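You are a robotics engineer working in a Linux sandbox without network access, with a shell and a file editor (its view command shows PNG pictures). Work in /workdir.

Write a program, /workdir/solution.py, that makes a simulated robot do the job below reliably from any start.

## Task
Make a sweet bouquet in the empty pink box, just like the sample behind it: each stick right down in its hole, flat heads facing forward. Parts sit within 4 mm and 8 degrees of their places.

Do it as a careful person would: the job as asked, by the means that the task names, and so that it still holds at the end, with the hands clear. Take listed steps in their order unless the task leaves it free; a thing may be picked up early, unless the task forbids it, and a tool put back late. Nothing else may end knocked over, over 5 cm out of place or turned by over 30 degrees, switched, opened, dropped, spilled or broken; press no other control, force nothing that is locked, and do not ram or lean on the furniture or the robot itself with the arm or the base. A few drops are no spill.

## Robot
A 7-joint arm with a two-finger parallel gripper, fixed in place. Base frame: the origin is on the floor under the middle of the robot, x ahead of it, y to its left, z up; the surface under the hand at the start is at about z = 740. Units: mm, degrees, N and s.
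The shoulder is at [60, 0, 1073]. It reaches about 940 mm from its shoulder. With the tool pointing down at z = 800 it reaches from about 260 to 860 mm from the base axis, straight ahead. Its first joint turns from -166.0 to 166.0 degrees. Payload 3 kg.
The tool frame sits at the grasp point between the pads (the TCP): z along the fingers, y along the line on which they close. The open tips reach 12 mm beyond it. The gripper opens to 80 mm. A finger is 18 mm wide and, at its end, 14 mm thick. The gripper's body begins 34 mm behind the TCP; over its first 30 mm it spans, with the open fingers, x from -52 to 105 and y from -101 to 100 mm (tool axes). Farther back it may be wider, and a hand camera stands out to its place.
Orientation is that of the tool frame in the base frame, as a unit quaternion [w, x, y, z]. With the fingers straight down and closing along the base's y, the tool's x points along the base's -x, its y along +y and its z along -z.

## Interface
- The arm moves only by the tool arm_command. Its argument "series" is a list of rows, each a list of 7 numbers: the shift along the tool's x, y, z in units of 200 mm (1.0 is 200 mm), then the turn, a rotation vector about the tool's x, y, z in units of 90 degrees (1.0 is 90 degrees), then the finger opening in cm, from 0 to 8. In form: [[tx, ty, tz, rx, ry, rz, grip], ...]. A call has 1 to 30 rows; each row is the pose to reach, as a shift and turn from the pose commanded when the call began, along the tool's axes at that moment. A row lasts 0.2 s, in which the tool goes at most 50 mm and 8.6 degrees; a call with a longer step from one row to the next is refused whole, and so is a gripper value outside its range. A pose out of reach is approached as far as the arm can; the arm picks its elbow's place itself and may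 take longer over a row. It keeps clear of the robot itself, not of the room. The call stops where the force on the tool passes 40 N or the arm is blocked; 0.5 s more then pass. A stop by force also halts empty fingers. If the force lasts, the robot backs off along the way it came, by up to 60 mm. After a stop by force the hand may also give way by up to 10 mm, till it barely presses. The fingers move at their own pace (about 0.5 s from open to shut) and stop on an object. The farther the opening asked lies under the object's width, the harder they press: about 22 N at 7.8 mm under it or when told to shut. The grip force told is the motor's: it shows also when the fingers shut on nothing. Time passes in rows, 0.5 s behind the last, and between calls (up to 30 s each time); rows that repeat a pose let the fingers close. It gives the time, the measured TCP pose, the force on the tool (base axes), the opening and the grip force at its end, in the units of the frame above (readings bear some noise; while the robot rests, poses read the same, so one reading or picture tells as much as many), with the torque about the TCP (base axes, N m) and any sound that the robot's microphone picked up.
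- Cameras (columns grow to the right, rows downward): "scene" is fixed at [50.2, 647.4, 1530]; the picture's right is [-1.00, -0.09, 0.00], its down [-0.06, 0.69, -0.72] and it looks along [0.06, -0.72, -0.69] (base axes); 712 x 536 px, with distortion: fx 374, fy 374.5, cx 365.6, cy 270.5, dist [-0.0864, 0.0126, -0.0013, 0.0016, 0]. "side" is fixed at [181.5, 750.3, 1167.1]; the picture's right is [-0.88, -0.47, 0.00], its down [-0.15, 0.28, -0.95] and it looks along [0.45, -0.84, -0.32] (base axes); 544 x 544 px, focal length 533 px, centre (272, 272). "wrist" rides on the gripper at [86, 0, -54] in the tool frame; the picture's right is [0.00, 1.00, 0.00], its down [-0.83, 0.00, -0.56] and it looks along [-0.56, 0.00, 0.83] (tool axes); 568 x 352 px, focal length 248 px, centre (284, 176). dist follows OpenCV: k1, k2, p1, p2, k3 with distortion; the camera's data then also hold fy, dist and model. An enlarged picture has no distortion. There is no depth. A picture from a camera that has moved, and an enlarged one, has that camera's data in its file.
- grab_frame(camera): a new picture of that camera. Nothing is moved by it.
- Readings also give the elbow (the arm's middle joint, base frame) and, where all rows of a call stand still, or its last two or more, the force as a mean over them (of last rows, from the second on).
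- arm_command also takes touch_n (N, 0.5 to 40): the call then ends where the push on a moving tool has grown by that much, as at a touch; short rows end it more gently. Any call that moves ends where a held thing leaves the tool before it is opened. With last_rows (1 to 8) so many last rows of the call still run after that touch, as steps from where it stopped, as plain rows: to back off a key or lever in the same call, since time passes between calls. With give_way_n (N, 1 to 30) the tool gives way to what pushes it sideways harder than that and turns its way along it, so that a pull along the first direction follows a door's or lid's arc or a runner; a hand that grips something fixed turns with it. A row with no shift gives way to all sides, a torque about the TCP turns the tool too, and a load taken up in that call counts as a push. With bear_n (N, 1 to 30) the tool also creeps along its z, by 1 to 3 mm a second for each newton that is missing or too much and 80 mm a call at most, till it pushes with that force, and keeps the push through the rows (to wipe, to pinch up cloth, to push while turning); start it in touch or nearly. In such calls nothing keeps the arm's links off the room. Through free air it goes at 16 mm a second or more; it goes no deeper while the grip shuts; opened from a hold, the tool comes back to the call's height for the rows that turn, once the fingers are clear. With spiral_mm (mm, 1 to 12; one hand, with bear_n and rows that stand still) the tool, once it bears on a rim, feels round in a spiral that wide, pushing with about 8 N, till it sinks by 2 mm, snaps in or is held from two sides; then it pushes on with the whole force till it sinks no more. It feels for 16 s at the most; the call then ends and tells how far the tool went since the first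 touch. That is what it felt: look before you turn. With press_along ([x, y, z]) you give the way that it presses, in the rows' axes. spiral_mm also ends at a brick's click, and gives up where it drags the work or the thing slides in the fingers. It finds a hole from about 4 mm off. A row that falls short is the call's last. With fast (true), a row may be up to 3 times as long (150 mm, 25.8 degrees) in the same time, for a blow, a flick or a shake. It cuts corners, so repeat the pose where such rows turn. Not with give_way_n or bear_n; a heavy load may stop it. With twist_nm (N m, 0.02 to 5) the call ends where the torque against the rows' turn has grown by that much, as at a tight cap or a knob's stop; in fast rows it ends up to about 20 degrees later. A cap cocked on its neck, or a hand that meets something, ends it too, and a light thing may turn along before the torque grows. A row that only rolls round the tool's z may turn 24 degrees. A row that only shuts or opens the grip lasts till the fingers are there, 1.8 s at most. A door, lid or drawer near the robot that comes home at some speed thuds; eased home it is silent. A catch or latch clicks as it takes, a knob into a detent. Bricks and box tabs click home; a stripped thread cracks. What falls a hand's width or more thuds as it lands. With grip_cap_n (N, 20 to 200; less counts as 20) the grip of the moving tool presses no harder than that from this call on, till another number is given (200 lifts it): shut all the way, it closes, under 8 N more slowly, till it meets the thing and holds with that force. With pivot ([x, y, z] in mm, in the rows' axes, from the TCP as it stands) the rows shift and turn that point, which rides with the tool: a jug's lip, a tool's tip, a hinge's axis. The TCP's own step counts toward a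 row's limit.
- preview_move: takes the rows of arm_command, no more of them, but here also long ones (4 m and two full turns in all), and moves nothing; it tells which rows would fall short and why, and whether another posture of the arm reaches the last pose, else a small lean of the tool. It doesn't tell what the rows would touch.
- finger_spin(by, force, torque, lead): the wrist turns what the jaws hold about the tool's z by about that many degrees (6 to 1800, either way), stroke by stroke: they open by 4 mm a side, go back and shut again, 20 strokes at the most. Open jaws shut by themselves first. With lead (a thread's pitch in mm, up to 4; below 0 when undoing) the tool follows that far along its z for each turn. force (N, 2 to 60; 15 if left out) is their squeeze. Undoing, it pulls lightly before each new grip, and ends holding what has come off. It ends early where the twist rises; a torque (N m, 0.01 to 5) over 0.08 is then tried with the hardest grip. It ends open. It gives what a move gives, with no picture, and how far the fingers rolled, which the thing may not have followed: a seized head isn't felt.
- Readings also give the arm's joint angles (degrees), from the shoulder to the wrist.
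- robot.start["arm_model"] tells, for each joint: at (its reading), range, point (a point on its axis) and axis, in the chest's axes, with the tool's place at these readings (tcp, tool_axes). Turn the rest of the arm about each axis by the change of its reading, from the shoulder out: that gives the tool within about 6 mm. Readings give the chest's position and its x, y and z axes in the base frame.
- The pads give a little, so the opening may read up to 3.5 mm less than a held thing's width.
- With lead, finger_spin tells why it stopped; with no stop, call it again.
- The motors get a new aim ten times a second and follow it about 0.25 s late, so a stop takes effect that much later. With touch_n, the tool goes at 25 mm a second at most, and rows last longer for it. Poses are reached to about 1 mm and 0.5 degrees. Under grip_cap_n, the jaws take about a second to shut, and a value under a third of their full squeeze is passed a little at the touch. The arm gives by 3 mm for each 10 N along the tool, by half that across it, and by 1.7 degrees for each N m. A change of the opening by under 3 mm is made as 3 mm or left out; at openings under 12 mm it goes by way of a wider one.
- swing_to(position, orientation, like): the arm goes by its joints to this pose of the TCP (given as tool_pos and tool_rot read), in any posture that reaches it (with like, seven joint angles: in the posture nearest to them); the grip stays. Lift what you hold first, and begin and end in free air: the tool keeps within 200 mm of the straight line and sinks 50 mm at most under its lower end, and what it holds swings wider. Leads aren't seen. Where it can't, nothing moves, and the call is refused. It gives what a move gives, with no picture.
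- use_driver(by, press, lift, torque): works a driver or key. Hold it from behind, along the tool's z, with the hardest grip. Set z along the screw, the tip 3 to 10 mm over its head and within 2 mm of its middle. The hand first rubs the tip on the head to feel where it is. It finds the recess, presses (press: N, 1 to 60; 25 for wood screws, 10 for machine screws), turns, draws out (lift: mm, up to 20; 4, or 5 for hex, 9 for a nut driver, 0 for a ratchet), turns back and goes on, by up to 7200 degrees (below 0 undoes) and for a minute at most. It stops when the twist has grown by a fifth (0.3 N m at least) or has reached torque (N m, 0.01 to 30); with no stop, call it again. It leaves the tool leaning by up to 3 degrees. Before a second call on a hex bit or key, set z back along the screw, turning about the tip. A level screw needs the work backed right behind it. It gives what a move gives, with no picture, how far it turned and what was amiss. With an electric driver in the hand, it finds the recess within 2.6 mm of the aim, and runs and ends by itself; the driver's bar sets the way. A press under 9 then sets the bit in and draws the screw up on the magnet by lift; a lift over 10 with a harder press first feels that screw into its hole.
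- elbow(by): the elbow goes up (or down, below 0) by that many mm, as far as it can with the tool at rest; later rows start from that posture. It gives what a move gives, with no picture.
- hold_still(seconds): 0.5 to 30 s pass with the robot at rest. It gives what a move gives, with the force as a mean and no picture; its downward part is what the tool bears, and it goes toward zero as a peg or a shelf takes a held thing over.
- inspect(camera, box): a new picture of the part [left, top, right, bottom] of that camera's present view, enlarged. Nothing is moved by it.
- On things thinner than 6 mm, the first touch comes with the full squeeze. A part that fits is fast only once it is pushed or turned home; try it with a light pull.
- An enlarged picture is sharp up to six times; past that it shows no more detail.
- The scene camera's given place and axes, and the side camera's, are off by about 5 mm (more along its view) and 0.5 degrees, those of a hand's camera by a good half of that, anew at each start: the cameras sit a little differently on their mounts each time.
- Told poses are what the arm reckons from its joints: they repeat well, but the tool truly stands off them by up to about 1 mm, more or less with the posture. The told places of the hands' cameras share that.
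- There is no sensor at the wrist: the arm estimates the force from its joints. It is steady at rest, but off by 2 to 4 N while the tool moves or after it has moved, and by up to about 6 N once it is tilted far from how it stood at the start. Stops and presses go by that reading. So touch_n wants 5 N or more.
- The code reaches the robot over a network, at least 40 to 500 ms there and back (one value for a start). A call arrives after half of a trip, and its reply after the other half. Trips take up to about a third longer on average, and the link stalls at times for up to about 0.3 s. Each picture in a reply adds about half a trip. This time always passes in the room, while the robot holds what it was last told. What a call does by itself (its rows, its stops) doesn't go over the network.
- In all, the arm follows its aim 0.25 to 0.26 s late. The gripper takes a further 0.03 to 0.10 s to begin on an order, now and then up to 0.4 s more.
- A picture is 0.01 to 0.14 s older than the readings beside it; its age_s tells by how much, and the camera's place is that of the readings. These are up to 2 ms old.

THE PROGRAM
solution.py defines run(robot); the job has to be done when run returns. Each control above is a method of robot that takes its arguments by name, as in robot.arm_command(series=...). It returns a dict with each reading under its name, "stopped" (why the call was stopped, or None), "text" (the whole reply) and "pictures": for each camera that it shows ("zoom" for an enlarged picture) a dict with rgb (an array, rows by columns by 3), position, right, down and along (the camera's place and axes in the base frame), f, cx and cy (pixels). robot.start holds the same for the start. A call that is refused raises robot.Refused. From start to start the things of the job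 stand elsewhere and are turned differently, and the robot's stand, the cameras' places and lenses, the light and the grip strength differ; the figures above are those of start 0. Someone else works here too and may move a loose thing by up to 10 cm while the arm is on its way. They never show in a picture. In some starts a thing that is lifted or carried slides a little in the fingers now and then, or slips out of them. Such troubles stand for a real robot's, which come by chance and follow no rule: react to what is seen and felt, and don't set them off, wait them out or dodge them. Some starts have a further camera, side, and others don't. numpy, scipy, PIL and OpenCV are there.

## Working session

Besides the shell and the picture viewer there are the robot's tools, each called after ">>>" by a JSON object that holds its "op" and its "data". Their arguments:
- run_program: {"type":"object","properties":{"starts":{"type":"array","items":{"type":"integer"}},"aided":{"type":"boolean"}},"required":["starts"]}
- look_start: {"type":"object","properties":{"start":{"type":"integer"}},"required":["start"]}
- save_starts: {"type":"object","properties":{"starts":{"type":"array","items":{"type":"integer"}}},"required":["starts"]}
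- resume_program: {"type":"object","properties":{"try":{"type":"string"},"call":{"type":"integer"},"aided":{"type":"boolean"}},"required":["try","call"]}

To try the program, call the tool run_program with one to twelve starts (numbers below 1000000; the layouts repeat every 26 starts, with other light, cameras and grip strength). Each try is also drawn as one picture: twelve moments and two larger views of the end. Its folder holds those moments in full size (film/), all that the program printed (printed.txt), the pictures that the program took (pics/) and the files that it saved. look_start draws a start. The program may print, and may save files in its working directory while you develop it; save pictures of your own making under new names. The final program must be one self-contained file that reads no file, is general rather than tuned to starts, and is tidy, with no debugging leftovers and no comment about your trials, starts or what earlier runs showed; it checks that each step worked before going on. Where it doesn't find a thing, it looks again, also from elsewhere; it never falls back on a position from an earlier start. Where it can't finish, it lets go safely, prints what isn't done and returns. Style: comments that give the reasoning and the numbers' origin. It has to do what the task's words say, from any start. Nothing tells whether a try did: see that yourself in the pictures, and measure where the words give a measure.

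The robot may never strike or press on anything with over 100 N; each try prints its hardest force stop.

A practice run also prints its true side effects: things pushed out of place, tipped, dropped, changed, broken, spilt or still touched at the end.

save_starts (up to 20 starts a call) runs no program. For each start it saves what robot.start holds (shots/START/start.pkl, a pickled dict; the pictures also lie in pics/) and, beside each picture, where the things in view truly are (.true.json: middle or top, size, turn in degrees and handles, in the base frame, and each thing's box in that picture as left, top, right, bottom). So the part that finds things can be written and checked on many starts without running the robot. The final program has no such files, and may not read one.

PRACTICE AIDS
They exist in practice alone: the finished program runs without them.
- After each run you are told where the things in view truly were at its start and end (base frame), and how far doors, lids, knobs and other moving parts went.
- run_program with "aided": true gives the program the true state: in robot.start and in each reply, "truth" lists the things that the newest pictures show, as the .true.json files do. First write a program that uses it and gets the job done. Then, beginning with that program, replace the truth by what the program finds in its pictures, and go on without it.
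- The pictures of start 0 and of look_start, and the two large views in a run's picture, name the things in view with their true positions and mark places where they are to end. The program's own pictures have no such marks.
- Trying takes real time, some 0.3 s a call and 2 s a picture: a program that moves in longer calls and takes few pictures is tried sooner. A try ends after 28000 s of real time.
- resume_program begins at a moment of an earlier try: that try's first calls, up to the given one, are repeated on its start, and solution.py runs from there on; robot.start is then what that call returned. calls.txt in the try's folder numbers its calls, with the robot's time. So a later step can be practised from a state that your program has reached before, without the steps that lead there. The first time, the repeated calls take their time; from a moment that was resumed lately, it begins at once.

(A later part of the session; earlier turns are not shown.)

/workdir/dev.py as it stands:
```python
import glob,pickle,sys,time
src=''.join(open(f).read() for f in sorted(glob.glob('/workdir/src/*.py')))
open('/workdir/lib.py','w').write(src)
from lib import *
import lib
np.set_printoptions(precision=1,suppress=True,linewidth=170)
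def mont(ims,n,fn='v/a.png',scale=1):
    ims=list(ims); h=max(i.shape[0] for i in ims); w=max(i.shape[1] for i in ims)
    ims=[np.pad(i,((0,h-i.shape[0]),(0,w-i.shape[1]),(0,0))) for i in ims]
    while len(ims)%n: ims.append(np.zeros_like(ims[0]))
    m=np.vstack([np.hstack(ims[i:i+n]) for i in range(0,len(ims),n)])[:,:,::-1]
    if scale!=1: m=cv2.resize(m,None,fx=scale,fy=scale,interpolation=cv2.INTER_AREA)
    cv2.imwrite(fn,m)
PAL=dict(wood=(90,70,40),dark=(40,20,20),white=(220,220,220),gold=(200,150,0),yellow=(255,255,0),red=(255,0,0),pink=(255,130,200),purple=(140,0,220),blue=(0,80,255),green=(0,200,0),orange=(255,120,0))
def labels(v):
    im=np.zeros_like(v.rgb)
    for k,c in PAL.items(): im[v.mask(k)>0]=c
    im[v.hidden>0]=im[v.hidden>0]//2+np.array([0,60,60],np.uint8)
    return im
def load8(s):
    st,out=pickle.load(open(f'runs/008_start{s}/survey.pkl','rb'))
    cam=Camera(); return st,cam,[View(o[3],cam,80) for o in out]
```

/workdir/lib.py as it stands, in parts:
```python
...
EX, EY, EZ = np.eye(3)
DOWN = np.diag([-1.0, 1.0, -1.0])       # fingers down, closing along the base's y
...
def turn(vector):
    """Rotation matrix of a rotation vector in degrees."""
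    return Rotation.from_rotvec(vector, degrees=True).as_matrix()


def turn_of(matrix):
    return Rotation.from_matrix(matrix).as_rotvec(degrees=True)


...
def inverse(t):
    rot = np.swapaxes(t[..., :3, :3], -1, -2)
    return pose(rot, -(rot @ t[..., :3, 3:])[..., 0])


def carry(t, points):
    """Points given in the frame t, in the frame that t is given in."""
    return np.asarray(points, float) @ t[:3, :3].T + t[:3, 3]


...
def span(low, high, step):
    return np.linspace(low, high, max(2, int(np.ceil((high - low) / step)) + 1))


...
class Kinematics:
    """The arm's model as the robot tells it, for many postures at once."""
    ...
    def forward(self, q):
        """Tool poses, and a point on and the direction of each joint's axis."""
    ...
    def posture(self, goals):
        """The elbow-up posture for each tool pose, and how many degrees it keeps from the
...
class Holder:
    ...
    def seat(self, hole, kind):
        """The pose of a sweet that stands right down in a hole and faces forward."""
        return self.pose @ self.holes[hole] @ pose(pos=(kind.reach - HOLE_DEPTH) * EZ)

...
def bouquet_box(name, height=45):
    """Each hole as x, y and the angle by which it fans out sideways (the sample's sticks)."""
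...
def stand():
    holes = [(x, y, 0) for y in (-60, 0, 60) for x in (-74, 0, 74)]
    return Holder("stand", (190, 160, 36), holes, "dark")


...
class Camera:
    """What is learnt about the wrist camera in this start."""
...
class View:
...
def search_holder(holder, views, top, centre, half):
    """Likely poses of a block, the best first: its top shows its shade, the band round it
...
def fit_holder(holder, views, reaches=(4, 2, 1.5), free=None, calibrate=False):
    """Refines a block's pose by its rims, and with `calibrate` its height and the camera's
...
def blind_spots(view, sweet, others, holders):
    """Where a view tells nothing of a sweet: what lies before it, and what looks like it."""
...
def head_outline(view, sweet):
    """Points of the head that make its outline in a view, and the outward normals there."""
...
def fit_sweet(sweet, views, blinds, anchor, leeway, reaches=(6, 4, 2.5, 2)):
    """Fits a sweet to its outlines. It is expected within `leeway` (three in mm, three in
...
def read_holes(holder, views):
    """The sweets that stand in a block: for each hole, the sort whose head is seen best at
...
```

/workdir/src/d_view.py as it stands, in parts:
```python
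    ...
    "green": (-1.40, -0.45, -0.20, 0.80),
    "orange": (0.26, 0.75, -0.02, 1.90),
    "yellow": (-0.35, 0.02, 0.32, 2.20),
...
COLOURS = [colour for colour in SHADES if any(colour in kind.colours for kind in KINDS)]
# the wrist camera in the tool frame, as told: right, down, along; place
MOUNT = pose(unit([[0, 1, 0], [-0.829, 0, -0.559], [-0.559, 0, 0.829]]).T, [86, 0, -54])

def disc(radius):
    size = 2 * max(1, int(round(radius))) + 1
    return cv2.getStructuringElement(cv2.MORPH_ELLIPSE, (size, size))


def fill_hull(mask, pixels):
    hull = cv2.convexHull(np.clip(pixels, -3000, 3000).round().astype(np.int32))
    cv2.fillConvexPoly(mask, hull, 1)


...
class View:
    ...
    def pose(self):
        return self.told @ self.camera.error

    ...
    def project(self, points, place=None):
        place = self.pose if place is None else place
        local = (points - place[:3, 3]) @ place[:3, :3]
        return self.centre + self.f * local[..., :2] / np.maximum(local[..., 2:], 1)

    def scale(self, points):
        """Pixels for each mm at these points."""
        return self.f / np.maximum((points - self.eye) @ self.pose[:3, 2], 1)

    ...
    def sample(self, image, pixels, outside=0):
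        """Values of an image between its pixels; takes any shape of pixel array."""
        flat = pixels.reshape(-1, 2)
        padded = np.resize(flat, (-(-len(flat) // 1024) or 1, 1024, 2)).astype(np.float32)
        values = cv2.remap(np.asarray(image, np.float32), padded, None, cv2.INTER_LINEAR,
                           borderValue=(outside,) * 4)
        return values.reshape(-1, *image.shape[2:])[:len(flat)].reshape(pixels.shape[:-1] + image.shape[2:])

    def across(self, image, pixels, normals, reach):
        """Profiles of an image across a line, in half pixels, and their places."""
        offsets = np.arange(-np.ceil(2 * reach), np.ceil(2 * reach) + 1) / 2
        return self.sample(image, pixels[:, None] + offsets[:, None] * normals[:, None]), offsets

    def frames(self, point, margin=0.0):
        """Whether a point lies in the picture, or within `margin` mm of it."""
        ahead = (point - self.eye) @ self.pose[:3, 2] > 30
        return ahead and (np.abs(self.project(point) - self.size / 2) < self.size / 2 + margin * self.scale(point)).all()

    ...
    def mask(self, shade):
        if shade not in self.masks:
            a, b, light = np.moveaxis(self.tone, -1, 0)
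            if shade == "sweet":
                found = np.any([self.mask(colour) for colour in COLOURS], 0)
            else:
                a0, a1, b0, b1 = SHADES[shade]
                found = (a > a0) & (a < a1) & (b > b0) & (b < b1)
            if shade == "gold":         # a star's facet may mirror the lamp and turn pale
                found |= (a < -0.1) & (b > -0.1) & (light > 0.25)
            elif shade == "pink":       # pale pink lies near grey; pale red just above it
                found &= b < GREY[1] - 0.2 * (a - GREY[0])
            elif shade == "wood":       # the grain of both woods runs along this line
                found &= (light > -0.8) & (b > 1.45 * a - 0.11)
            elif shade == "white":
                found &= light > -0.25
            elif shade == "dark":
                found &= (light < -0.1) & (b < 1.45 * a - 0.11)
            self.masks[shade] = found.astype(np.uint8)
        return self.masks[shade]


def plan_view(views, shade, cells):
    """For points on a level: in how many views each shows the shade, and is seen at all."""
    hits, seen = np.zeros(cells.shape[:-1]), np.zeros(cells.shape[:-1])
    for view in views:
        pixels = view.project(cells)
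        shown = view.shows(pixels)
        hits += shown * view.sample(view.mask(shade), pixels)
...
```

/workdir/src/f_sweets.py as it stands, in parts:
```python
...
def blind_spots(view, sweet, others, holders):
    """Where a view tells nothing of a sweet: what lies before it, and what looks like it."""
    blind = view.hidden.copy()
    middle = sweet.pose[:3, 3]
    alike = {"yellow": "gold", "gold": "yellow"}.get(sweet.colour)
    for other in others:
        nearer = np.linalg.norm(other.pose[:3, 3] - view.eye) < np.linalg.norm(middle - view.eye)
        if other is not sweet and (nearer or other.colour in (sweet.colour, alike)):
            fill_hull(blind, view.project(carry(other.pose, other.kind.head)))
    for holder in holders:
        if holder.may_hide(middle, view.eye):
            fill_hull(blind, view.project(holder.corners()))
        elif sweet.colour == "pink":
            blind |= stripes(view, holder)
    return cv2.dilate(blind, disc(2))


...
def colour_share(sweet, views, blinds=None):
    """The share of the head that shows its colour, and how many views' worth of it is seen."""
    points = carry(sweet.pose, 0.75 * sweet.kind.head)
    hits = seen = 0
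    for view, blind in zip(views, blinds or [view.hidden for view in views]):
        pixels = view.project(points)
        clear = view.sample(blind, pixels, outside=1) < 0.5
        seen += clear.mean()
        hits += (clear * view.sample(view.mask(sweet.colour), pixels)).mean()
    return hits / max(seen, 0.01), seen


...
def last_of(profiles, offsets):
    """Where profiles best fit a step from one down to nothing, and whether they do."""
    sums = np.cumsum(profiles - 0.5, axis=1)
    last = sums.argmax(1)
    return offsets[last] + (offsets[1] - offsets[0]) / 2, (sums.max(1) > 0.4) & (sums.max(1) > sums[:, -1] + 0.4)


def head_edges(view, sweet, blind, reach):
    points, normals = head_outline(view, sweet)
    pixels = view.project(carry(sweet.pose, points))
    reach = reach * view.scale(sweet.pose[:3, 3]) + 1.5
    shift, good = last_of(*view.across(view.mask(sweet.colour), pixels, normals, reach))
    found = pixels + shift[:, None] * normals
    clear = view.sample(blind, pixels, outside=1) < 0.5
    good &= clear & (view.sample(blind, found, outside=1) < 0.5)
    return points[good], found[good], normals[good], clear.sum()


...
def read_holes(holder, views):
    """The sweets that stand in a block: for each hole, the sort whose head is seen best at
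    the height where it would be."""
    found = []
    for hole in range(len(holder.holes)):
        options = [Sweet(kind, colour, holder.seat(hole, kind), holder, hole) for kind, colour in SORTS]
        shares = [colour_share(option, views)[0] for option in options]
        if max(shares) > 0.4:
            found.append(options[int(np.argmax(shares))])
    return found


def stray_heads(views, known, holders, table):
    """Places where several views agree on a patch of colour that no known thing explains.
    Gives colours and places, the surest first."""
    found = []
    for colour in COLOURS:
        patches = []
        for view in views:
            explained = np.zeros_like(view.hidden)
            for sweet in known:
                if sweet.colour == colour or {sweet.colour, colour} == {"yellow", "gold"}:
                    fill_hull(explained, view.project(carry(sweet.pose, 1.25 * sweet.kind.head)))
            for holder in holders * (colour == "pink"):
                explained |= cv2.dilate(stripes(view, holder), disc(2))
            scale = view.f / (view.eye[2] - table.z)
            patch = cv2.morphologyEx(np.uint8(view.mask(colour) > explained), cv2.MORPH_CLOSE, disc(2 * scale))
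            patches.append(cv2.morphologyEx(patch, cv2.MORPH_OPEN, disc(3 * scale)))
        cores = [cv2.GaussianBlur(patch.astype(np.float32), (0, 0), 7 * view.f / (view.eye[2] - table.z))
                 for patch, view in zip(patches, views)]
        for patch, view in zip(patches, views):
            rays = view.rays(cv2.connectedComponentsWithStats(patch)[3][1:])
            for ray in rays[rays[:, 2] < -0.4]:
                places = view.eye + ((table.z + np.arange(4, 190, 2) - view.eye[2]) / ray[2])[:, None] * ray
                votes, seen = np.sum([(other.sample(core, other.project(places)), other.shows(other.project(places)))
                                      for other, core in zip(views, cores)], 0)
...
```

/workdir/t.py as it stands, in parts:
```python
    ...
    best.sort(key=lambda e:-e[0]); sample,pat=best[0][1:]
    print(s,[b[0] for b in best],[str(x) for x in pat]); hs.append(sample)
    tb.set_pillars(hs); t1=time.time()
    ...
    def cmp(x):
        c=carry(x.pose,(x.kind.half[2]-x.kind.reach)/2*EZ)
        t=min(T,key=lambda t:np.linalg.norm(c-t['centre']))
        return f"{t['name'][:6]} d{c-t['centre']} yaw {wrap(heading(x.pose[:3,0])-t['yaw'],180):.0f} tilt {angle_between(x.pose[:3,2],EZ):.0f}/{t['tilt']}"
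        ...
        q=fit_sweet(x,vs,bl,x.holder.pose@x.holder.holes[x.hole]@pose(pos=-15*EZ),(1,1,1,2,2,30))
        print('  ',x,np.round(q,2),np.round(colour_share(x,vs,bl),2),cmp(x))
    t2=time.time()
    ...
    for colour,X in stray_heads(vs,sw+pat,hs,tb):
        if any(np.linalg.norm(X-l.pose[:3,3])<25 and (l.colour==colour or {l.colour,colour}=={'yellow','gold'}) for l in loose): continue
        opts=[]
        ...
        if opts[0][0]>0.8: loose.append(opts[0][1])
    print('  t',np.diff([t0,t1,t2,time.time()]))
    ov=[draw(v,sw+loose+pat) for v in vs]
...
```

View /workdir/v/a.png

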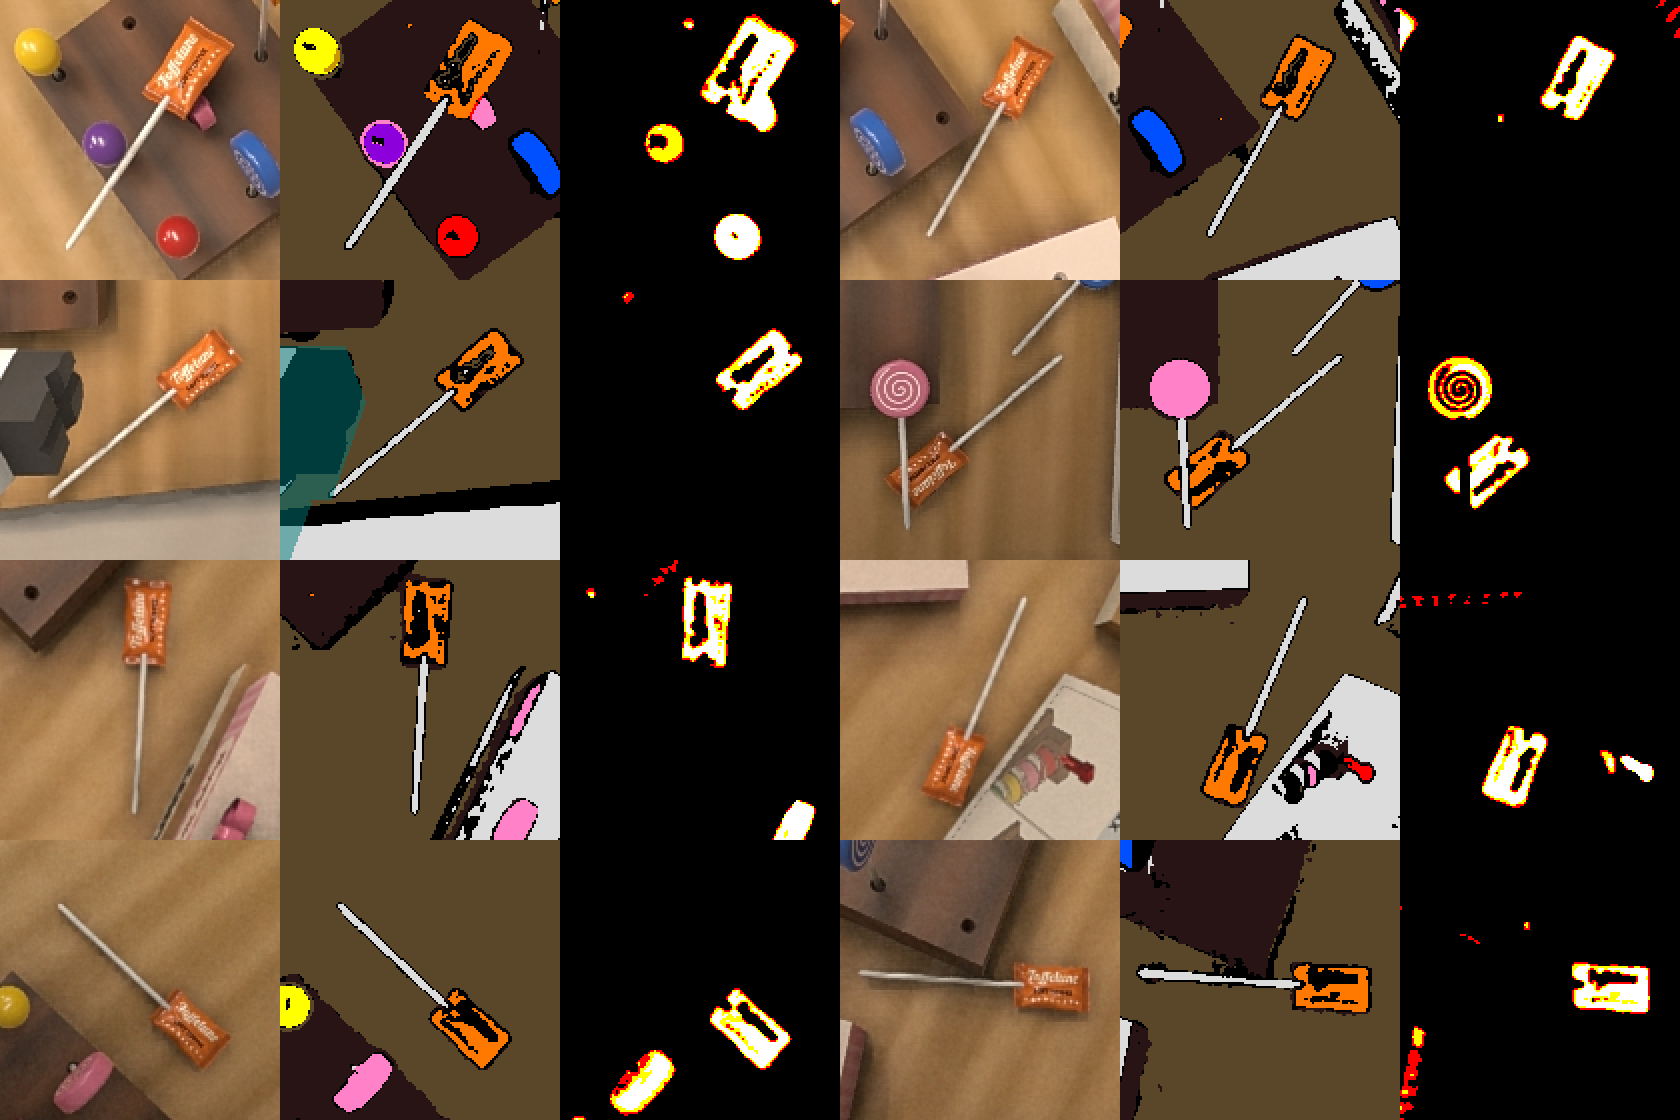

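```bash
cd /workdir && python3 - <<'E'
p='/workdir/src/d_view.py'; s=open(p).read()
s=s.replace('"orange": (0.26, 0.75, -0.02, 1.90)','"orange": (0.19, 0.75, -0.06, 1.90)')
s=s.replace('''            elif shade == "pink": ''','''            elif shade == "orange":     # a star's shaded facets lie just above this line
                found &= b < 0.2 + 2.5 * a
            elif shade == "pink": ''')
s=s.replace('''        return self.masks[shade]
''','''        return self.masks[shade]

    def patch(self, colour, scale):
        """A colour's mask with the gaps closed that gloss and a wrapper's print leave."""
        key = colour, min(int((6 if colour == "orange" else 1.5) * scale) + 1, 40)
        if key not in self.masks:
            self.masks[key] = 1 - widened(1 - widened(self.mask(colour), key[1]), key[1])
        return self.masks[key]
''')
s=s.replace('''def fill_hull(''','''def widened(mask, radius):
    return np.uint8(cv2.distanceTransform(np.uint8(mask == 0), cv2.DIST_L2, 5) <= radius)


def fill_hull(''')
s=s.replace('''# the wrist camera in the tool frame''','''ALIKE = ({"yellow", "gold"}, {"gold", "orange"}, {"red", "orange"}, {"purple", "pink"})    # in gloss or at rims
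# the wrist camera in the tool frame''')
s=s.replace('''def disc(radius):''','''def alike(colour, other):
    return colour == other or {colour, other} in ALIKE


def disc(radius):''')
open(p,'w').write(s)
p='/workdir/src/f_sweets.py'; s=open(p).read()
s=s.replace('''    alike = {"yellow": "gold", "gold": "yellow"}.get(sweet.colour)
''','')
s=s.replace('other.colour in (sweet.colour, alike)','alike(other.colour, sweet.colour)')
s=s.replace('''        pixels = view.project(points)
        clear = view.sample(blind, pixels, outside=1) < 0.5
        seen += clear.mean()
        hits += (clear * view.sample(view.mask(sweet.colour), pixels)).mean()
''','''        if view.frames(sweet.pose[:3, 3], 20):
            pixels = view.project(points)
            clear = view.sample(blind, pixels, outside=1) < 0.5
            seen += clear.mean()
            hits += (clear * view.sample(view.patch(sweet.colour, view.scale(sweet.pose[:3, 3])), pixels)).mean()
''')
s=s.replace('''    reach = reach * view.scale(sweet.pose[:3, 3]) + 1.5
    shift, good = last_of(*view.across(view.mask(sweet.colour), pixels, normals, reach))''','''    scale = view.scale(sweet.pose[:3, 3])
    shift, good = last_of(*view.across(view.patch(sweet.colour, scale), pixels, normals, reach * scale + 1.5))''')
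s=s.replace('if sweet.colour == colour or {sweet.colour, colour} == {"yellow", "gold"}:','if alike(sweet.colour, colour):')
s=s.replace('''            patch = cv2.morphologyEx(np.uint8(view.mask(colour) > explained), cv2.MORPH_CLOSE, disc(2 * scale))
''','''            patch = np.uint8(view.patch(colour, scale) > explained)
''')
s=s.replace('''        if max(shares) > 0.4:
''','''        if max(shares) > 0.4:
            options[int(np.argmax(shares))].debug = np.round(sorted(shares)[-2:], 2)
''')
open(p,'w').write(s)
s=open('/workdir/t.py').read()
s=s.replace("(l.colour==colour or {l.colour,colour}=={'yellow','gold'})","alike(l.colour,colour)")
s=s.replace("print('  ',x,np.round(q,2),np.round(colour_share(x,vs,bl),2),cmp(x))","if (q[0]<0.55 or x.debug[1]-x.debug[0]<0.4): print('  ',x,x.debug,np.round(q,2),np.round(colour_share(x,vs,bl),2),cmp(x))")
s=s.replace("[str(x) for x in pat]","''.join(x.colour[0]+x.kind.name[1]+' ' for x in pat),min(x.debug[1]-x.debug[0] for x in pat)")
s=s.replace("print('  t',","print('  found',len(sw),len(loose),'of',sum(t['tilt']<10 for t in T),sum(t['tilt']>=10 for t in T),'t',")
open('/workdir/t.py','w').write(s)
E
python3 t.py 0 1 2 3 4 5 6 7 8
```

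```text
0 [14, 5, 0, 0, 0, 0, 0, 0, 0, 0] po ra ya ga ya ra bw pw pw bw po po oo gt  0.10999999999999999
   gold star [0.2 0.6] [0.6 1. ] [0.7 2.1] star p d[-0.8  0.3  0.1] yaw -1 tilt 1/2
  L pink swirl [ 685.5 -121.6  744. ] [0.9 1. ] [1.  5.6] swirl  d[-0.2  0.2  0.9] yaw 0 tilt 89/90
  L pink bow [ 685.5 -121.6  744. ] [0.1 0.8] [1.  5.7] swirl  d[-4.  25.5 -0.4] yaw -6 tilt 92/90
  L blue swirl [ 679.3 -207.1  746. ] [0.8 1. ] [1.  4.3] swirl  d[ 0.4 -0.   0.9] yaw -0 tilt 90/90
  L orange toffee [964.5 145.4 890. ] [0.  0.1] [0. 0.] toffee d[283.7  21.5  16.4] yaw -35 tilt 41/2
  L gold star [703.6 683.9 744. ] [0.2 0.4] [0.9 0.9] toffee d[ 13.7 422.6 -66.4] yaw -29 tilt 110/2
  L yellow ball [702.7 685.7 744. ] [0.3 0.1] [1.  0.6] toffee d[ 68.2 373.4 -84.6] yaw -79 tilt 90/2
  L gold star [772.8 652.9 832. ] [0.2 0. ] [0.9 0.7] toffee d[124.5 319.8  36.1] yaw 87 tilt 127/2
  L gold star [791.3 659.7 770. ] [0.3 0. ] [0.9 0.8] toffee d[138.8 316.3 -67.8] yaw 80 tilt 83/2
  found 14 2 of 14 2 t [3.4 1.9 1.3]
1 [5, 2, 0, 0, 0, 0, 0, 0, 0, 0] gt gt oo oo pw  0.15000000000000002
   pink swirl [0.  0.7] [0.4 0.6] [0.7 4. ] swirl  d[ 0.8 -0.4  0.2] yaw -0 tilt 1/1
  L blue swirl [624.3 205.6 752. ] [0.6 1.2] [0.8 6.7] swirl  d[0.1 1.  1.4] yaw -0 tilt 90/90
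  L pink swirl [833.4 289.6 828. ] [0.2 0.2] [0.7 3.5] toffee d[159.3  -6.5 -15.3] yaw 54 tilt 60/2
  L pink bow [833.4 289.6 828. ] [0.5 0.7] [1.  3.7] toffee d[183.8  24.   19.3] yaw -1 tilt 148/2
  L red ball [ 501.7 -209.1  754. ] [0.8 1.2] [0.9 5. ] ball l d[-0.5  1.2  1.5] yaw 1 tilt 91/90
  L pink swirl [789.7 358.4 822. ] [0.4 0.7] [0.8 2.4] star p d[156.4 -15.3 -30.6] yaw -34 tilt 53/2
  L pink bow [789.7 358.4 822. ] [0.1 0. ] [0.5 3.5] star p d[136.3  -0.1  -7.9] yaw 53 tilt 93/2
  L green ball [855.8 292.7 862. ] [0.8 0.2] [1.  1.5] toffee d[206.7  46.1  16.7] yaw 75 tilt 63/2
  L yellow ball [ 395.8 -311.7  756. ] [0.8 1.3] [0.9 3. ] ball l d[-0.5 -0.2 -0.1] yaw 0 tilt 92/90
  L pink swirl [902.2 323.7 872. ] [0.3 0. ] [0.8 2. ] toffee d[282.   32.6  53.4] yaw -37 tilt 101/2
  L pink bow [902.2 323.7 872. ] [0.4 0.2] [1. 2.] star p d[250.6  -0.8  35.4] yaw -89 tilt 66/2
  L pink swirl [898.6 319.6 884. ] [0.5 0. ] [0.8 1.9] toffee d[278.3  35.5  56.7] yaw -27 tilt 96/2
  L pink bow [898.6 319.6 884. ] [0.1 0. ] [0.8 1.7] toffee d[250.7  45.3  66.7] yaw -56 tilt 132/2
  L pink swirl [948.5 303.8 828. ] [0.4 0. ] [0.9 1.9] toffee d[332.9  20.4   5.5] yaw -21 tilt 115/2
  L pink bow [948.5 303.8 828. ] [0.2 0. ] [0.9 2. ] toffee d[297.3  27.7 -11.2] yaw -58 tilt 58/2
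  L pink swirl [816.5 197.  822. ] [0.1 0. ] [0.6 1.4] toffee d[142.7 -36.6 -29.9] yaw -77 tilt 59/2
  L pink bow [816.5 197.  822. ] [0.3 0. ] [0.6 1.7] toffee d[148.5 -72.9 -22.7] yaw 36 tilt 32/2
  L red ball [851.1 373.4 848. ] [0.8 0.6] [1.  1.4] star p d[199.8   9.4  32.7] yaw 88 tilt 107/2
  L yellow ball [818.7 230.  928. ] [0.3 0.7] [0.6 1.4] toffee d[165.8 -18.6  76.9] yaw 70 tilt 36/2
  L pink swirl [766.5 234.  908. ] [0.  0.1] [0. 1.] toffee d[103.8   2.6  75.7] yaw -79 tilt 90/2
  L pink bow [766.5 234.  908. ] [0. 0.] [0.  0.9] toffee d[105.9 -15.8  73.2] yaw -75 tilt 78/2
  L pink swirl [866.  297.6 918. ] [0.4 0.3] [0.5 1.4] toffee d[241.5  28.9  81.9] yaw -23 tilt 68/2
  L pink bow [866.  297.6 918. ] [0.3 0.6] [0.6 1.6] toffee d[229.9  37.3  93.6] yaw 30 tilt 115/2
  L yellow ball [856.  331.5 852. ] [0.9 0.6] [1. 1.] star p d[223.4   5.7   7.3] yaw 53 tilt 54/2
  L pink swirl [816.3 183.7 824. ] [0.2 0. ] [0.6 0.8] toffee d[137.4 -41.2 -23.2] yaw -76 tilt 73/2
  L pink bow [816.3 183.7 824. ] [0.3 0. ] [0.6 1.3] toffee d[157.2 -83.7 -33. ] yaw 7 tilt 13/2
  L pink swirl [813.3 204.9 822. ] [0.1 0. ] [0.6 1.5] toffee d[147.3 -38.3 -33.2] yaw -81 tilt 52/2
  L pink bow [813.3 204.9 822. ] [0.1 0. ] [0.5 2.3] toffee d[154.3 -74.  -26.1] yaw 60 tilt 43/2
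  L pink swirl [778.6 252.7 892. ] [0.1 0.5] [0.2 1.9] toffee d[124.2 -10.4  19.9] yaw 15 tilt 10/2
  L pink bow [778.6 252.7 892. ] [0.1 0. ] [0.1 1.7] toffee d[107.9 -11.3  65.8] yaw -31 tilt 122/2
  L pink swirl [812.1 185.9 832. ] [0.1 0. ] [0.3 1.1] toffee d[166.5 -91.6 -40.5] yaw -60 tilt 13/2
  L pink bow [812.1 185.9 832. ] [0.1 0.3] [0.4 0.9] toffee d[152.4 -92.1 -15.2] yaw 51 tilt 34/2
  L blue swirl [938.6 367.4 832. ] [0.6 0. ] [0.9 1. ] star p d[323.5  13.1  14.9] yaw -22 tilt 106/2
  L gold star [1033.9  193.   852. ] [0.4 0. ] [0.8 1. ] toffee d[427.6 -69.   -8.8] yaw 3 tilt 63/2
  found 13 10 of 13 3 t [3.8 1.9 4.7]
2 [15, 3, 0, 0, 0, 0, 0, 0, 0, 0] po ra ya ga ya ra bw pw pw bw gt oo oo oo gt  0.37
   pink swirl [0.  0.6] [0.5 0.9] [0.6 3.1] swirl  d[-0.3  0.7 -0. ] yaw 2 tilt 1/1
   gold star [0.4 0.7] [0.5 0.9] [0.7 1.8] star p d[-0.9  0.4  0.1] yaw 1 tilt 1/2
  L orange toffee [746.2 274.7 746. ] [0.8 1. ] [0.9 5.9] toffee d[-0.4  0.3  0.6] yaw -0 tilt 91/90
  L orange toffee [ 763.8 -316.7  748. ] [0.5 1.1] [0.9 3.1] toffee d[0.3 0.9 0.2] yaw 0 tilt 91/90
  L orange toffee [584.1 335.3 804. ] [0.2 0.8] [0.7 4. ] toffee d[-19.9  -8.8   1.1] yaw -1 tilt 91/91
  L orange toffee [608.9 365.  808. ] [0.3 0. ] [0.9 2.1] star p d[-49.8 -19.   24.8] yaw -82 tilt 139/2
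  L pink swirl [708.8 477.6 744. ] [0.9 1.2] [0.9 2. ] swirl  d[-0.1  1.2  1.6] yaw 1 tilt 90/90
  L pink bow [708.8 477.6 744. ] [0.2 0.9] [1. 2.] swirl  d[22.2 -6.1  1.7] yaw -12 tilt 98/90
  found 10 4 of 11 5 t [3.3 1.6 1.4]
3 [15, 5, 0, 0, 0, 0] po ra ya ga ya ra bw pw pw bw gt oo oo oo gt  0.15000000000000002
   gold star [0.4 0.7] [0.7 0.9] [0.7 2. ] star p d[-1.6  0.8  0.2] yaw -1 tilt 1/2
   pink swirl [0.7 0.8] [0.2 0.5] [0.8 2. ] swirl  d[-30.3  38.   24. ] yaw -85 tilt 1/90
  L gold star [550.4  73.2 760. ] [0.2 0.4] [0.8 4.6] ball l d[12.9 27.7 41.1] yaw -31 tilt 128/90
  L yellow ball [547.4  71.5 760. ] [0.7 1.2] [0.8 4.7] ball l d[-0.7  0.6  1. ] yaw -0 tilt 92/90
  L blue swirl [784.1 430.5 748. ] [0.9 1.1] [1.  4.2] swirl  d[0.4 1.1 1.4] yaw -0 tilt 89/90
  L pink swirl [735.3 249.4 796. ] [1.  1.2] [1.  2.1] swirl  d[-0.4  1.6  2.6] yaw -0 tilt 89/90
  L pink bow [735.3 249.4 796. ] [0.1 0.7] [0.8 2.3] swirl  d[-27.   19.5  25.3] yaw 17 tilt 105/90
  L orange toffee [813.1 231.7 746. ] [0.6 1.1] [1.  2.5] toffee d[ 0.7  0.9 -0.1] yaw 1 tilt 91/90
  found 13 4 of 12 4 t [2.7 1.9 1.5]
4 [15, 4, 0, 0, 0, 0] po ra ya ga ya ra bw pw pw bw gt oo oo oo gt  0.48
   blue swirl [0.  0.8] [0.5 0.9] [0.8 3.4] swirl  d[-2.   1.1  0.3] yaw -1 tilt 1/1
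   pink swirl [0.3 0.7] [0.5 0.3] [0.8 3. ] swirl  d[-1.1  1.4  0.3] yaw -4 tilt 1/1
  L gold star [ 441.1 -135.5  754. ] [0.2 0.7] [0.7 5.9] ball l d[ 29.1 -14.    3.6] yaw 1 tilt 91/90
  L orange toffee [712.2 310.1 758. ] [0.7 1.1] [0.9 5.3] toffee d[-1.2  0.9  2.1] yaw -0 tilt 91/90
  L orange toffee [798.4 -57.9 754. ] [0.6 1. ] [1. 4.] toffee d[-1.8  2.   3. ] yaw -0 tilt 91/90
  L blue swirl [ 722.7 -290.   748. ] [0.8 0.3] [1. 3.] swirl  d[-0.   1.2 13.5] yaw 1 tilt 104/90
  L orange toffee [810.4 -44.1 744. ] [0.  0.9] [0.  1.2] toffee d[-7.4 24.6  3.8] yaw -0 tilt 90/90
  found 12 5 of 12 4 t [2.9 1.9 1.3]
5 [15, 3, 0, 0] po ra ya ga ya ra bw pw pw bw gt oo oo oo gt  0.48
  L pink swirl [761.4 487.8 748. ] [0.9 1.1] [1. 4.] swirl  d[-0.1 -0.   1.4] yaw 1 tilt 90/90
  L pink bow [761.4 487.8 748. ] [0.1 0.9] [1. 4.] swirl  d[ 8.6 20.4  1.3] yaw -2 tilt 92/90
  L yellow ball [746.5 227.6 766. ] [0.8 1.3] [1.  3.4] ball l d[-1.4 -1.   0.2] yaw 1 tilt 88/90
  L red ball [616.6 235.4 754. ] [0.8 1.3] [0.9 2.7] ball l d[-1.2 -0.5 -0.1] yaw 0 tilt 90/90
  L gold star [  71.7 1163.   754. ] [0.1 0. ] [1. 1.] toffee d[-178.1  346.3  -77.5] yaw -45 tilt 91/2
  L yellow ball [  68.9 1161.1  746. ] [0.2 0.2] [0.8 1. ] toffee d[-212.9  354.5  -84.2] yaw -40 tilt 88/2
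  found 13 3 of 13 3 t [2.9 1.7 1.1]
6 [15, 4, 0, 0, 0, 0, 0, 0, 0, 0] po ra ya ga ya ra bw pw pw bw gt oo oo oo gt  0.49
   pink bow [0.2 0.9] [0.5 0. ] [0.9 4. ] bow pi d[-1.4  1.2 -0. ] yaw 1 tilt 0/2
   pink swirl [0.  0.7] [0.5 1. ] [0.7 3. ] swirl  d[-1.7  0.9  0.2] yaw -4 tilt 1/1
  L pink swirl [732.2 323.6 744. ] [1.  1.1] [1.  4.5] swirl  d[-1.4  0.7  2.9] yaw 0 tilt 89/90
  L pink bow [732.2 323.6 744. ] [0.1 0.8] [1.  4.7] swirl  d[-16.4  17.5   1.7] yaw -2 tilt 91/90
  L blue swirl [379.2 635.4 780. ] [0.7 1. ] [0.8 3.6] swirl  d[-1.9  0.3  1.9] yaw -0 tilt 115/115
  L yellow ball [746.2  85.1 752. ] [0.8 1.2] [1. 3.] ball l d[-1.3  1.2  0.3] yaw 2 tilt 93/90
  found 13 3 of 13 3 t [3.8 1.8 0.9]
7 [15, 5, 0, 0, 0, 0, 0, 0, 0, 0] po ra ya ga ya ra bw pw pw bw gt oo oo oo gt  0.56
   gold star [0.3 0.8] [0.5 0.9] [0.8 3. ] star p d[ 0.2 -1.5  0.5] yaw 1 tilt 1/2
  L gold star [587.3 202.5 760. ] [0.2 0. ] [0.7 4.6] ball l d[ 20.2 -74.8  18.8] yaw 85 tilt 131/1
  L gold star [587.3 202.5 762. ] [0.1 0.2] [0.7 3.9] ball l d[18.2  9.  58.9] yaw 45 tilt 144/79
  L gold star [587.7 201.  760. ] [0.2 0. ] [0.8 4.5] ball l d[ 29.8 -74.3  20.4] yaw 73 tilt 137/1
  L gold star [587.7 202.  762. ] [0.1 0.2] [0.7 3.9] ball l d[19.4  6.2 58.4] yaw 35 tilt 143/79
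  L gold star [587.4 201.6 756. ] [0.1 0.5] [0.7 3.9] ball l d[ 10.5 -30.2  -3.6] yaw -6 tilt 81/79
  L orange toffee [400.8 681.8 752. ] [0.3 0.8] [0.7 5. ] toffee d[ -7.9 -19.1   1.6] yaw -0 tilt 92/90
  L gold star [588.3 204.8 760. ] [0.1 0.5] [0.7 3.9] ball l d[  9.5 -27.6  -3.2] yaw -6 tilt 79/79
  L yellow ball [588.2 201.6 762. ] [0.8 1.2] [1.  3.9] ball l d[-1.9 -0.8  1.7] yaw -3 tilt 81/79
  L orange toffee [182.1 811.9 750. ] [0.3 1. ] [0.8 2.8] toffee d[8.4 8.5 2.4] yaw -1 tilt 90/90
  L blue swirl [684.7 353.7 836. ] [0.6 0.9] [0.9 2.9] swirl  d[2.2 0.5 2.5] yaw 1 tilt 7/2
  L orange toffee [421. 717. 750.] [0.2 0.9] [0.5 2.8] toffee d[ 8.8 18.2  1.7] yaw -1 tilt 92/90
  L red ball [673.5 167.  754. ] [0.7 1.3] [0.8 2.9] ball l d[-1.8 -0.8  2.4] yaw -0 tilt 91/90
  L gold star [ -11.8 1083.   756. ] [0.2 0.4] [1. 1.] toffee d[-155.5  277.4   48.8] yaw 45 tilt 138/90
  L yellow ball [ -19.7 1082.3  758. ] [0.4 1. ] [0.8 1. ] toffee d[-154.9  297.8   28.6] yaw 45 tilt 134/90
  found 11 7 of 12 4 t [4.2 1.6 3. ]
8 [15, 3, 1, 0, 0, 0, 0, 0, 0, 0] po ra ya ga ya ra bw pw pw bw gt oo oo oo gt  0.44
   gold star [0.1 0.8] [0.5 0.9] [0.9 3.2] star p d[-0.6 -0.8  0.2] yaw 0 tilt 1/2
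   pink swirl [0.2 0.6] [0.4 0.6] [0.7 3.5] swirl  d[ 0.3 -0.9  0.2] yaw -2 tilt 1/1
  L orange toffee [495.3 721.9 744. ] [0.6 1. ] [0.9 6. ] toffee d[-1.1 -1.2  0.9] yaw -0 tilt 91/90
  L orange toffee [483.9 697.5 744. ] [0.  0.8] [0.  1.9] toffee d[-17.2 -18.8   1.7] yaw 0 tilt 90/90
  L blue swirl [361.2 687.1 782. ] [0.8 1.1] [0.9 4.7] swirl  d[-0.4 -0.6  1.8] yaw -0 tilt 90/90
  L blue swirl [668.9 497.  744. ] [0.7 1.1] [0.7 5.2] swirl  d[-0.8 -0.8  2.4] yaw -1 tilt 90/90
  L red ball [721.1 193.8 750. ] [0.7 1.2] [0.8 2.4] ball l d[-0.3 -0.8 -1.1] yaw 0 tilt 91/90
  found 12 5 of 12 4 t [3.8 1.6 1.4]
```

```bash
cd /workdir && cat >> dev.py <<'E'

def draw(v,sweets,k=2,im=None):
    im=cv2.resize(v.rgb if im is None else im,None,fx=k,fy=k,interpolation=cv2.INTER_CUBIC)
    for s in sweets:
        if not v.frames(s.pose[:3,3],120): continue
        P,n=head_outline(v,s)
        for p in v.project(carry(s.pose,np.r_[P,span(-s.kind.reach+(30 if s.holder else 0),-s.kind.neck,6)[:,None]*EZ])): cv2.circle(im,tuple(int(c) for c in np.clip((p+.5)*k-.5,-9999,9999).round()),1,(0,255,255),-1)
    return im
def crop(v,s,half=36,size=240,im=None):
    k=size/(2*half*v.scale(s.pose[:3,3])); big=draw(v,[s],k,im); p=((v.project(s.pose[:3,3])+.5)*k).astype(int)
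    big=np.pad(big,((size,size),(size,size),(0,0))); return big[p[1]+size//2:p[1]+size//2+size,p[0]+size//2:p[0]+size//2+size]
E
cat > t0.py <<'E'
from dev import *
d=pickle.load(open('runs/007_start14/geo.pkl','rb'))
cam=Camera(); cam.error=pose(turn([-.4,.09,-.26]),[3.7,-.5,7])
st=pickle.load(open('shots/14/start.pkl','rb')); View(st['pictures']['wrist'],cam,80)
sv=[View(x[3],cam,80) for x in d[:3]]
h=stand(); h.pose=search_holder(h,sv,776,d[0][1],300)[0]; print(fit_holder(h,sv,(8,4,2,1.5)))
sv2=[View(x[3],cam,80) for x in d[6:]]
sm=bouquet_box('s',79); r=[]
for p in search_holder(sm,sv2,819,(880,120),200):
  for yaw in (0,180):
    sm=bouquet_box('s',79); sm.pose=p@pose(turn(yaw*EZ)); q=fit_holder(sm,sv2,(8,4,2)); r.append((len(read_holes(sm,sv2)),q,sm))
r.sort(key=lambda e:-e[0]); print([e[:2] for e in r]); sm=r[0][2]
ims=[]
for H,V,names in((h,sv,('bow','star','toffee')),(sm,sv2,('bow','star','toffee','swirl'))):
  sw=read_holes(H,V); done=set()
  for x in sw:
    bl=[blind_spots(v,x,sw,[H]) for v in V]
    q=fit_sweet(x,V,bl,H.pose@H.holes[x.hole]@pose(pos=-15*EZ),(1,1,2,2,2,30))
    rel=inverse(H.seat(x.hole,x.kind))@x.pose
    print(x,np.round(q,2),rel[:3,3],turn_of(rel[:3,:3]))
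    if x.kind.name in names and x.kind.name not in done:
        done.add(x.kind.name); ims+=[crop(v,x) for v in V if v.frames(x.pose[:3,3])]
mont(ims,7)
E
python3 t0.py
```

```text
0.6342857142857142
[(15, np.float64(0.6538060479666319)), (6, np.float64(0.2662013958125623))]
gold star [0.7 1. ] [-2.3  0.3 -0.5] [-0.5 -1.   0.1]
orange toffee [0.7 0.9] [-2.2  0.8 -1. ] [-0.6 -1.  -1.5]
blue swirl [0.7 1. ] [ 0.4 -1.1  0. ] [0.6 0.2 0.3]
pink bow [0.7 0. ] [ 0.3 -0.1  0.5] [0.3 0.3 0. ]
pink swirl [0.8 1. ] [-1.3  1.9  0.4] [-1.  -0.8 -0.8]
red ball [0.8 0. ] [-0.   0.8  0.3] [-0.7  0.   3. ]
purple ball [1. 0.] [0.1 2.8 0.4] [-2.4  0.1 -0.4]
yellow ball [0.7 0. ] [0.2 3.  0.2] [-2.6  0.1 -0.7]
pink bow [0.7 0. ] [-0.4 -0.3  1. ] [ 0.3 -0.4 -0.1]
red ball [0.9 0.9] [ 0.2 -0.7  0.6] [0.7 0.1 2.7]
yellow ball [0.9 0.9] [ 0.  -0.9  1.3] [ 0.9  0.1 -6.7]
green ball [0.9 0.8] [-0.4 -0.8  1.8] [ 0.7 -0.4 -9.4]
yellow ball [0.9 0.7] [-0.7 -0.8  1.4] [ 0.9 -0.5 -8.1]
red ball [0.9 0.6] [-0.6 -0.7  0.5] [ 0.5 -0.7 -1.3]
blue swirl [0.8 0.9] [-0.  -0.4  0.5] [ 0.4 -0.2 -2.4]
pink swirl [0.8 0.8] [-0.  -0.7  1.7] [ 0.5 -0.3 -3.4]
pink swirl [0.8 0.8] [-0.2 -0.3  1.6] [ 0.  -0.5 -0.9]
blue swirl [0.8 0.6] [-0.5 -0.1  0.5] [-0.  -0.6  3.8]
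gold star [0.7 0.8] [ 1.9 -0.6 -0.5] [ 0.2  0.9 -1.5]
orange toffee [0.8 0.8] [ 1.3 -0.3 -0.7] [ 0.1  0.7 -1.4]
orange toffee [0.8 0.8] [-0.  -0.1 -0.4] [ 0.  -0.1 -1.5]
orange toffee [0.8 0.6] [-1.2  0.2 -0.9] [-0.1 -0.7  1.3]
gold star [0.6 0.8] [-1.5  0.2 -0.7] [-0.2 -0.8  2.5]
```

View /workdir/v/a.png

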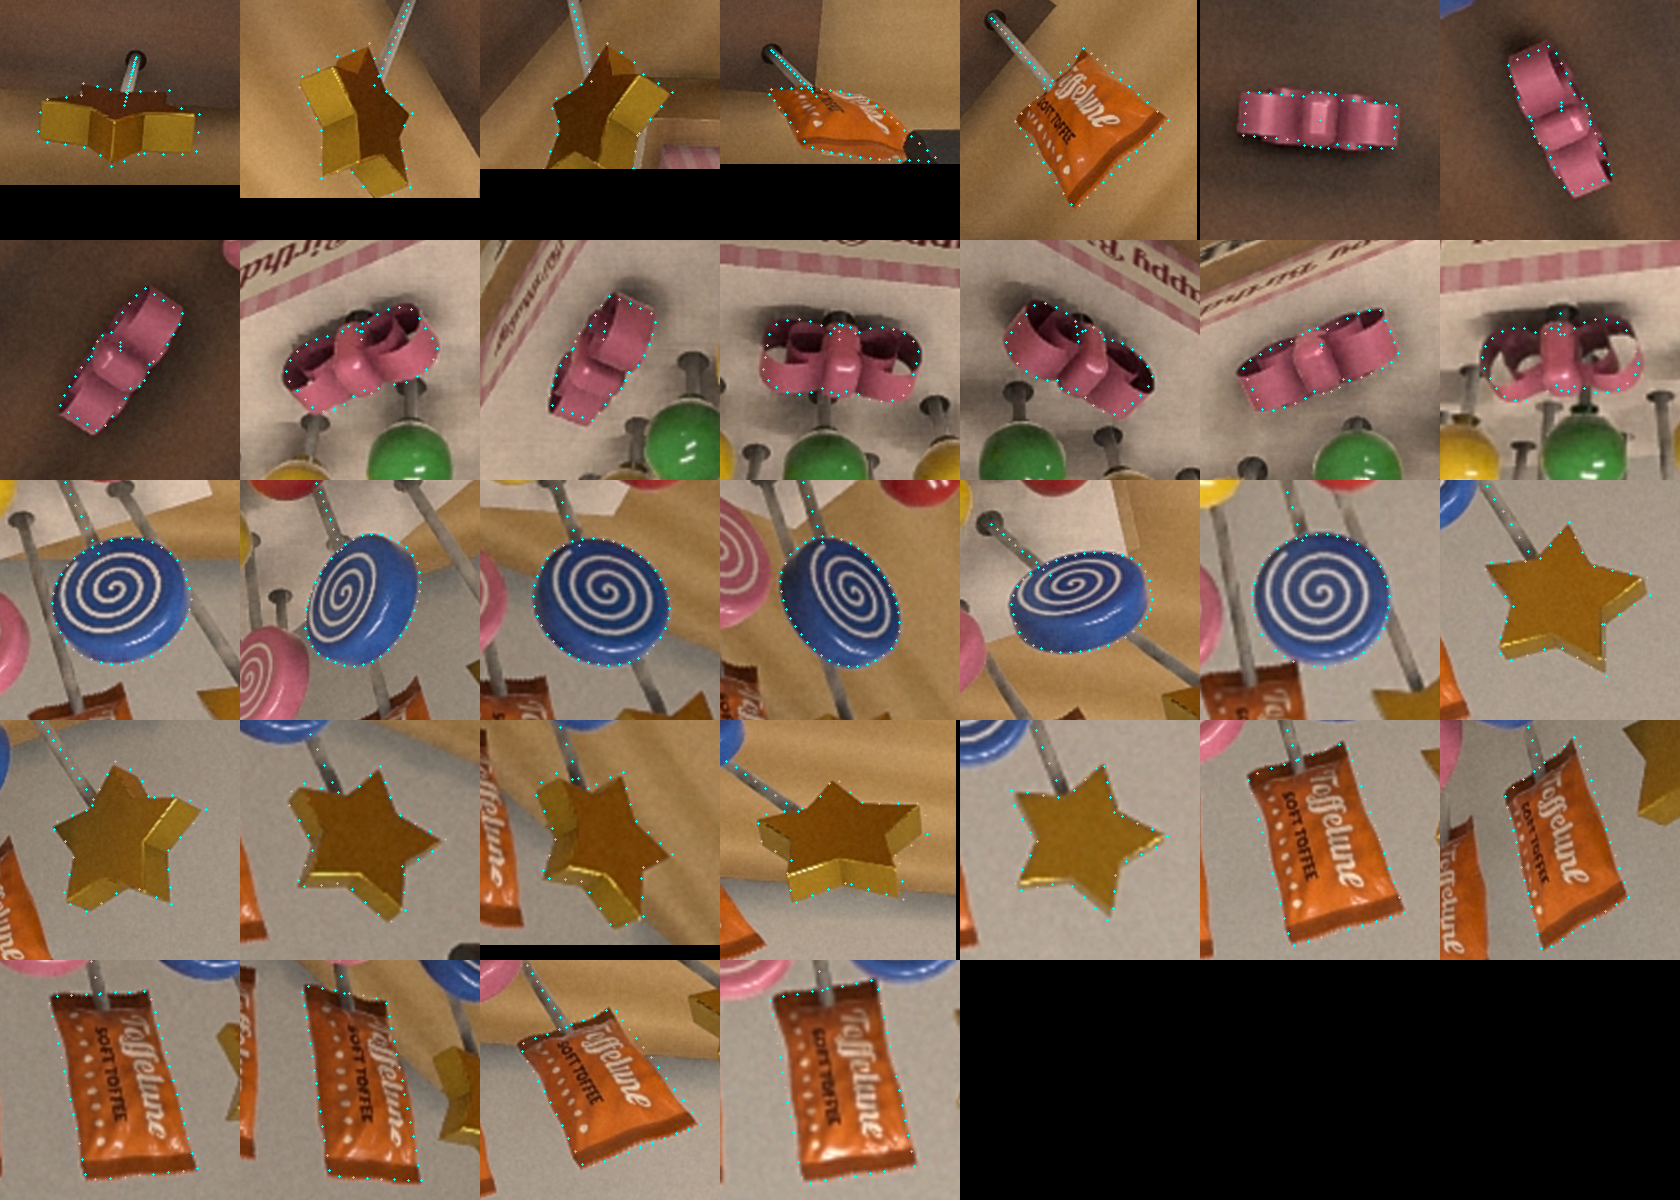

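```bash
cd /workdir && cat > t0.py <<'E'
from dev import *
st=pickle.load(open('shots/0/start.pkl','rb'))
k=Kinematics(st); T=pose(DOWN,(550,0,850))[None]; q,r=k.posture(T); t,P,A=k.forward(q); print(q,r); print(P[0]); print(A[0]); print(k.low,k.high)
E
python3 t0.py; cat runs/008_start0/calls.txt | head -5; ls runs/008_start0
```

```text
[[ -0.   13.4  -0.  139.5   0.   27.1  -0. ]] [34.5]
[[  60.     0.  1073. ]
 [  60.     0.  1073. ]
 [ 133.4    0.  1380.4]
 [ 213.7   -0.  1361.2]
 [ 462.    -0.  1056.9]
 [ 462.    -0.  1056.9]
 [ 550.    -0.   950. ]]
[[ 0.   0.   1. ]
 [ 0.   1.   0. ]
 [ 0.2  0.   1. ]
 [ 0.   1.   0. ]
 [ 0.5 -0.  -0.9]
 [ 0.   1.  -0. ]
 [ 0.   0.  -1. ]]
[-164.  -99. -164.    6. -164.  -33. -209.] [164.  99. 164. 174. 164. 179. 119.]
1 4.6 s arm_command
2 4.7 s grab_frame
3 6.6 s arm_command
4 6.7 s grab_frame
5 8.7 s arm_command
calls.txt
film
film.png
pics
printed.txt
solution.py
survey.pkl
```

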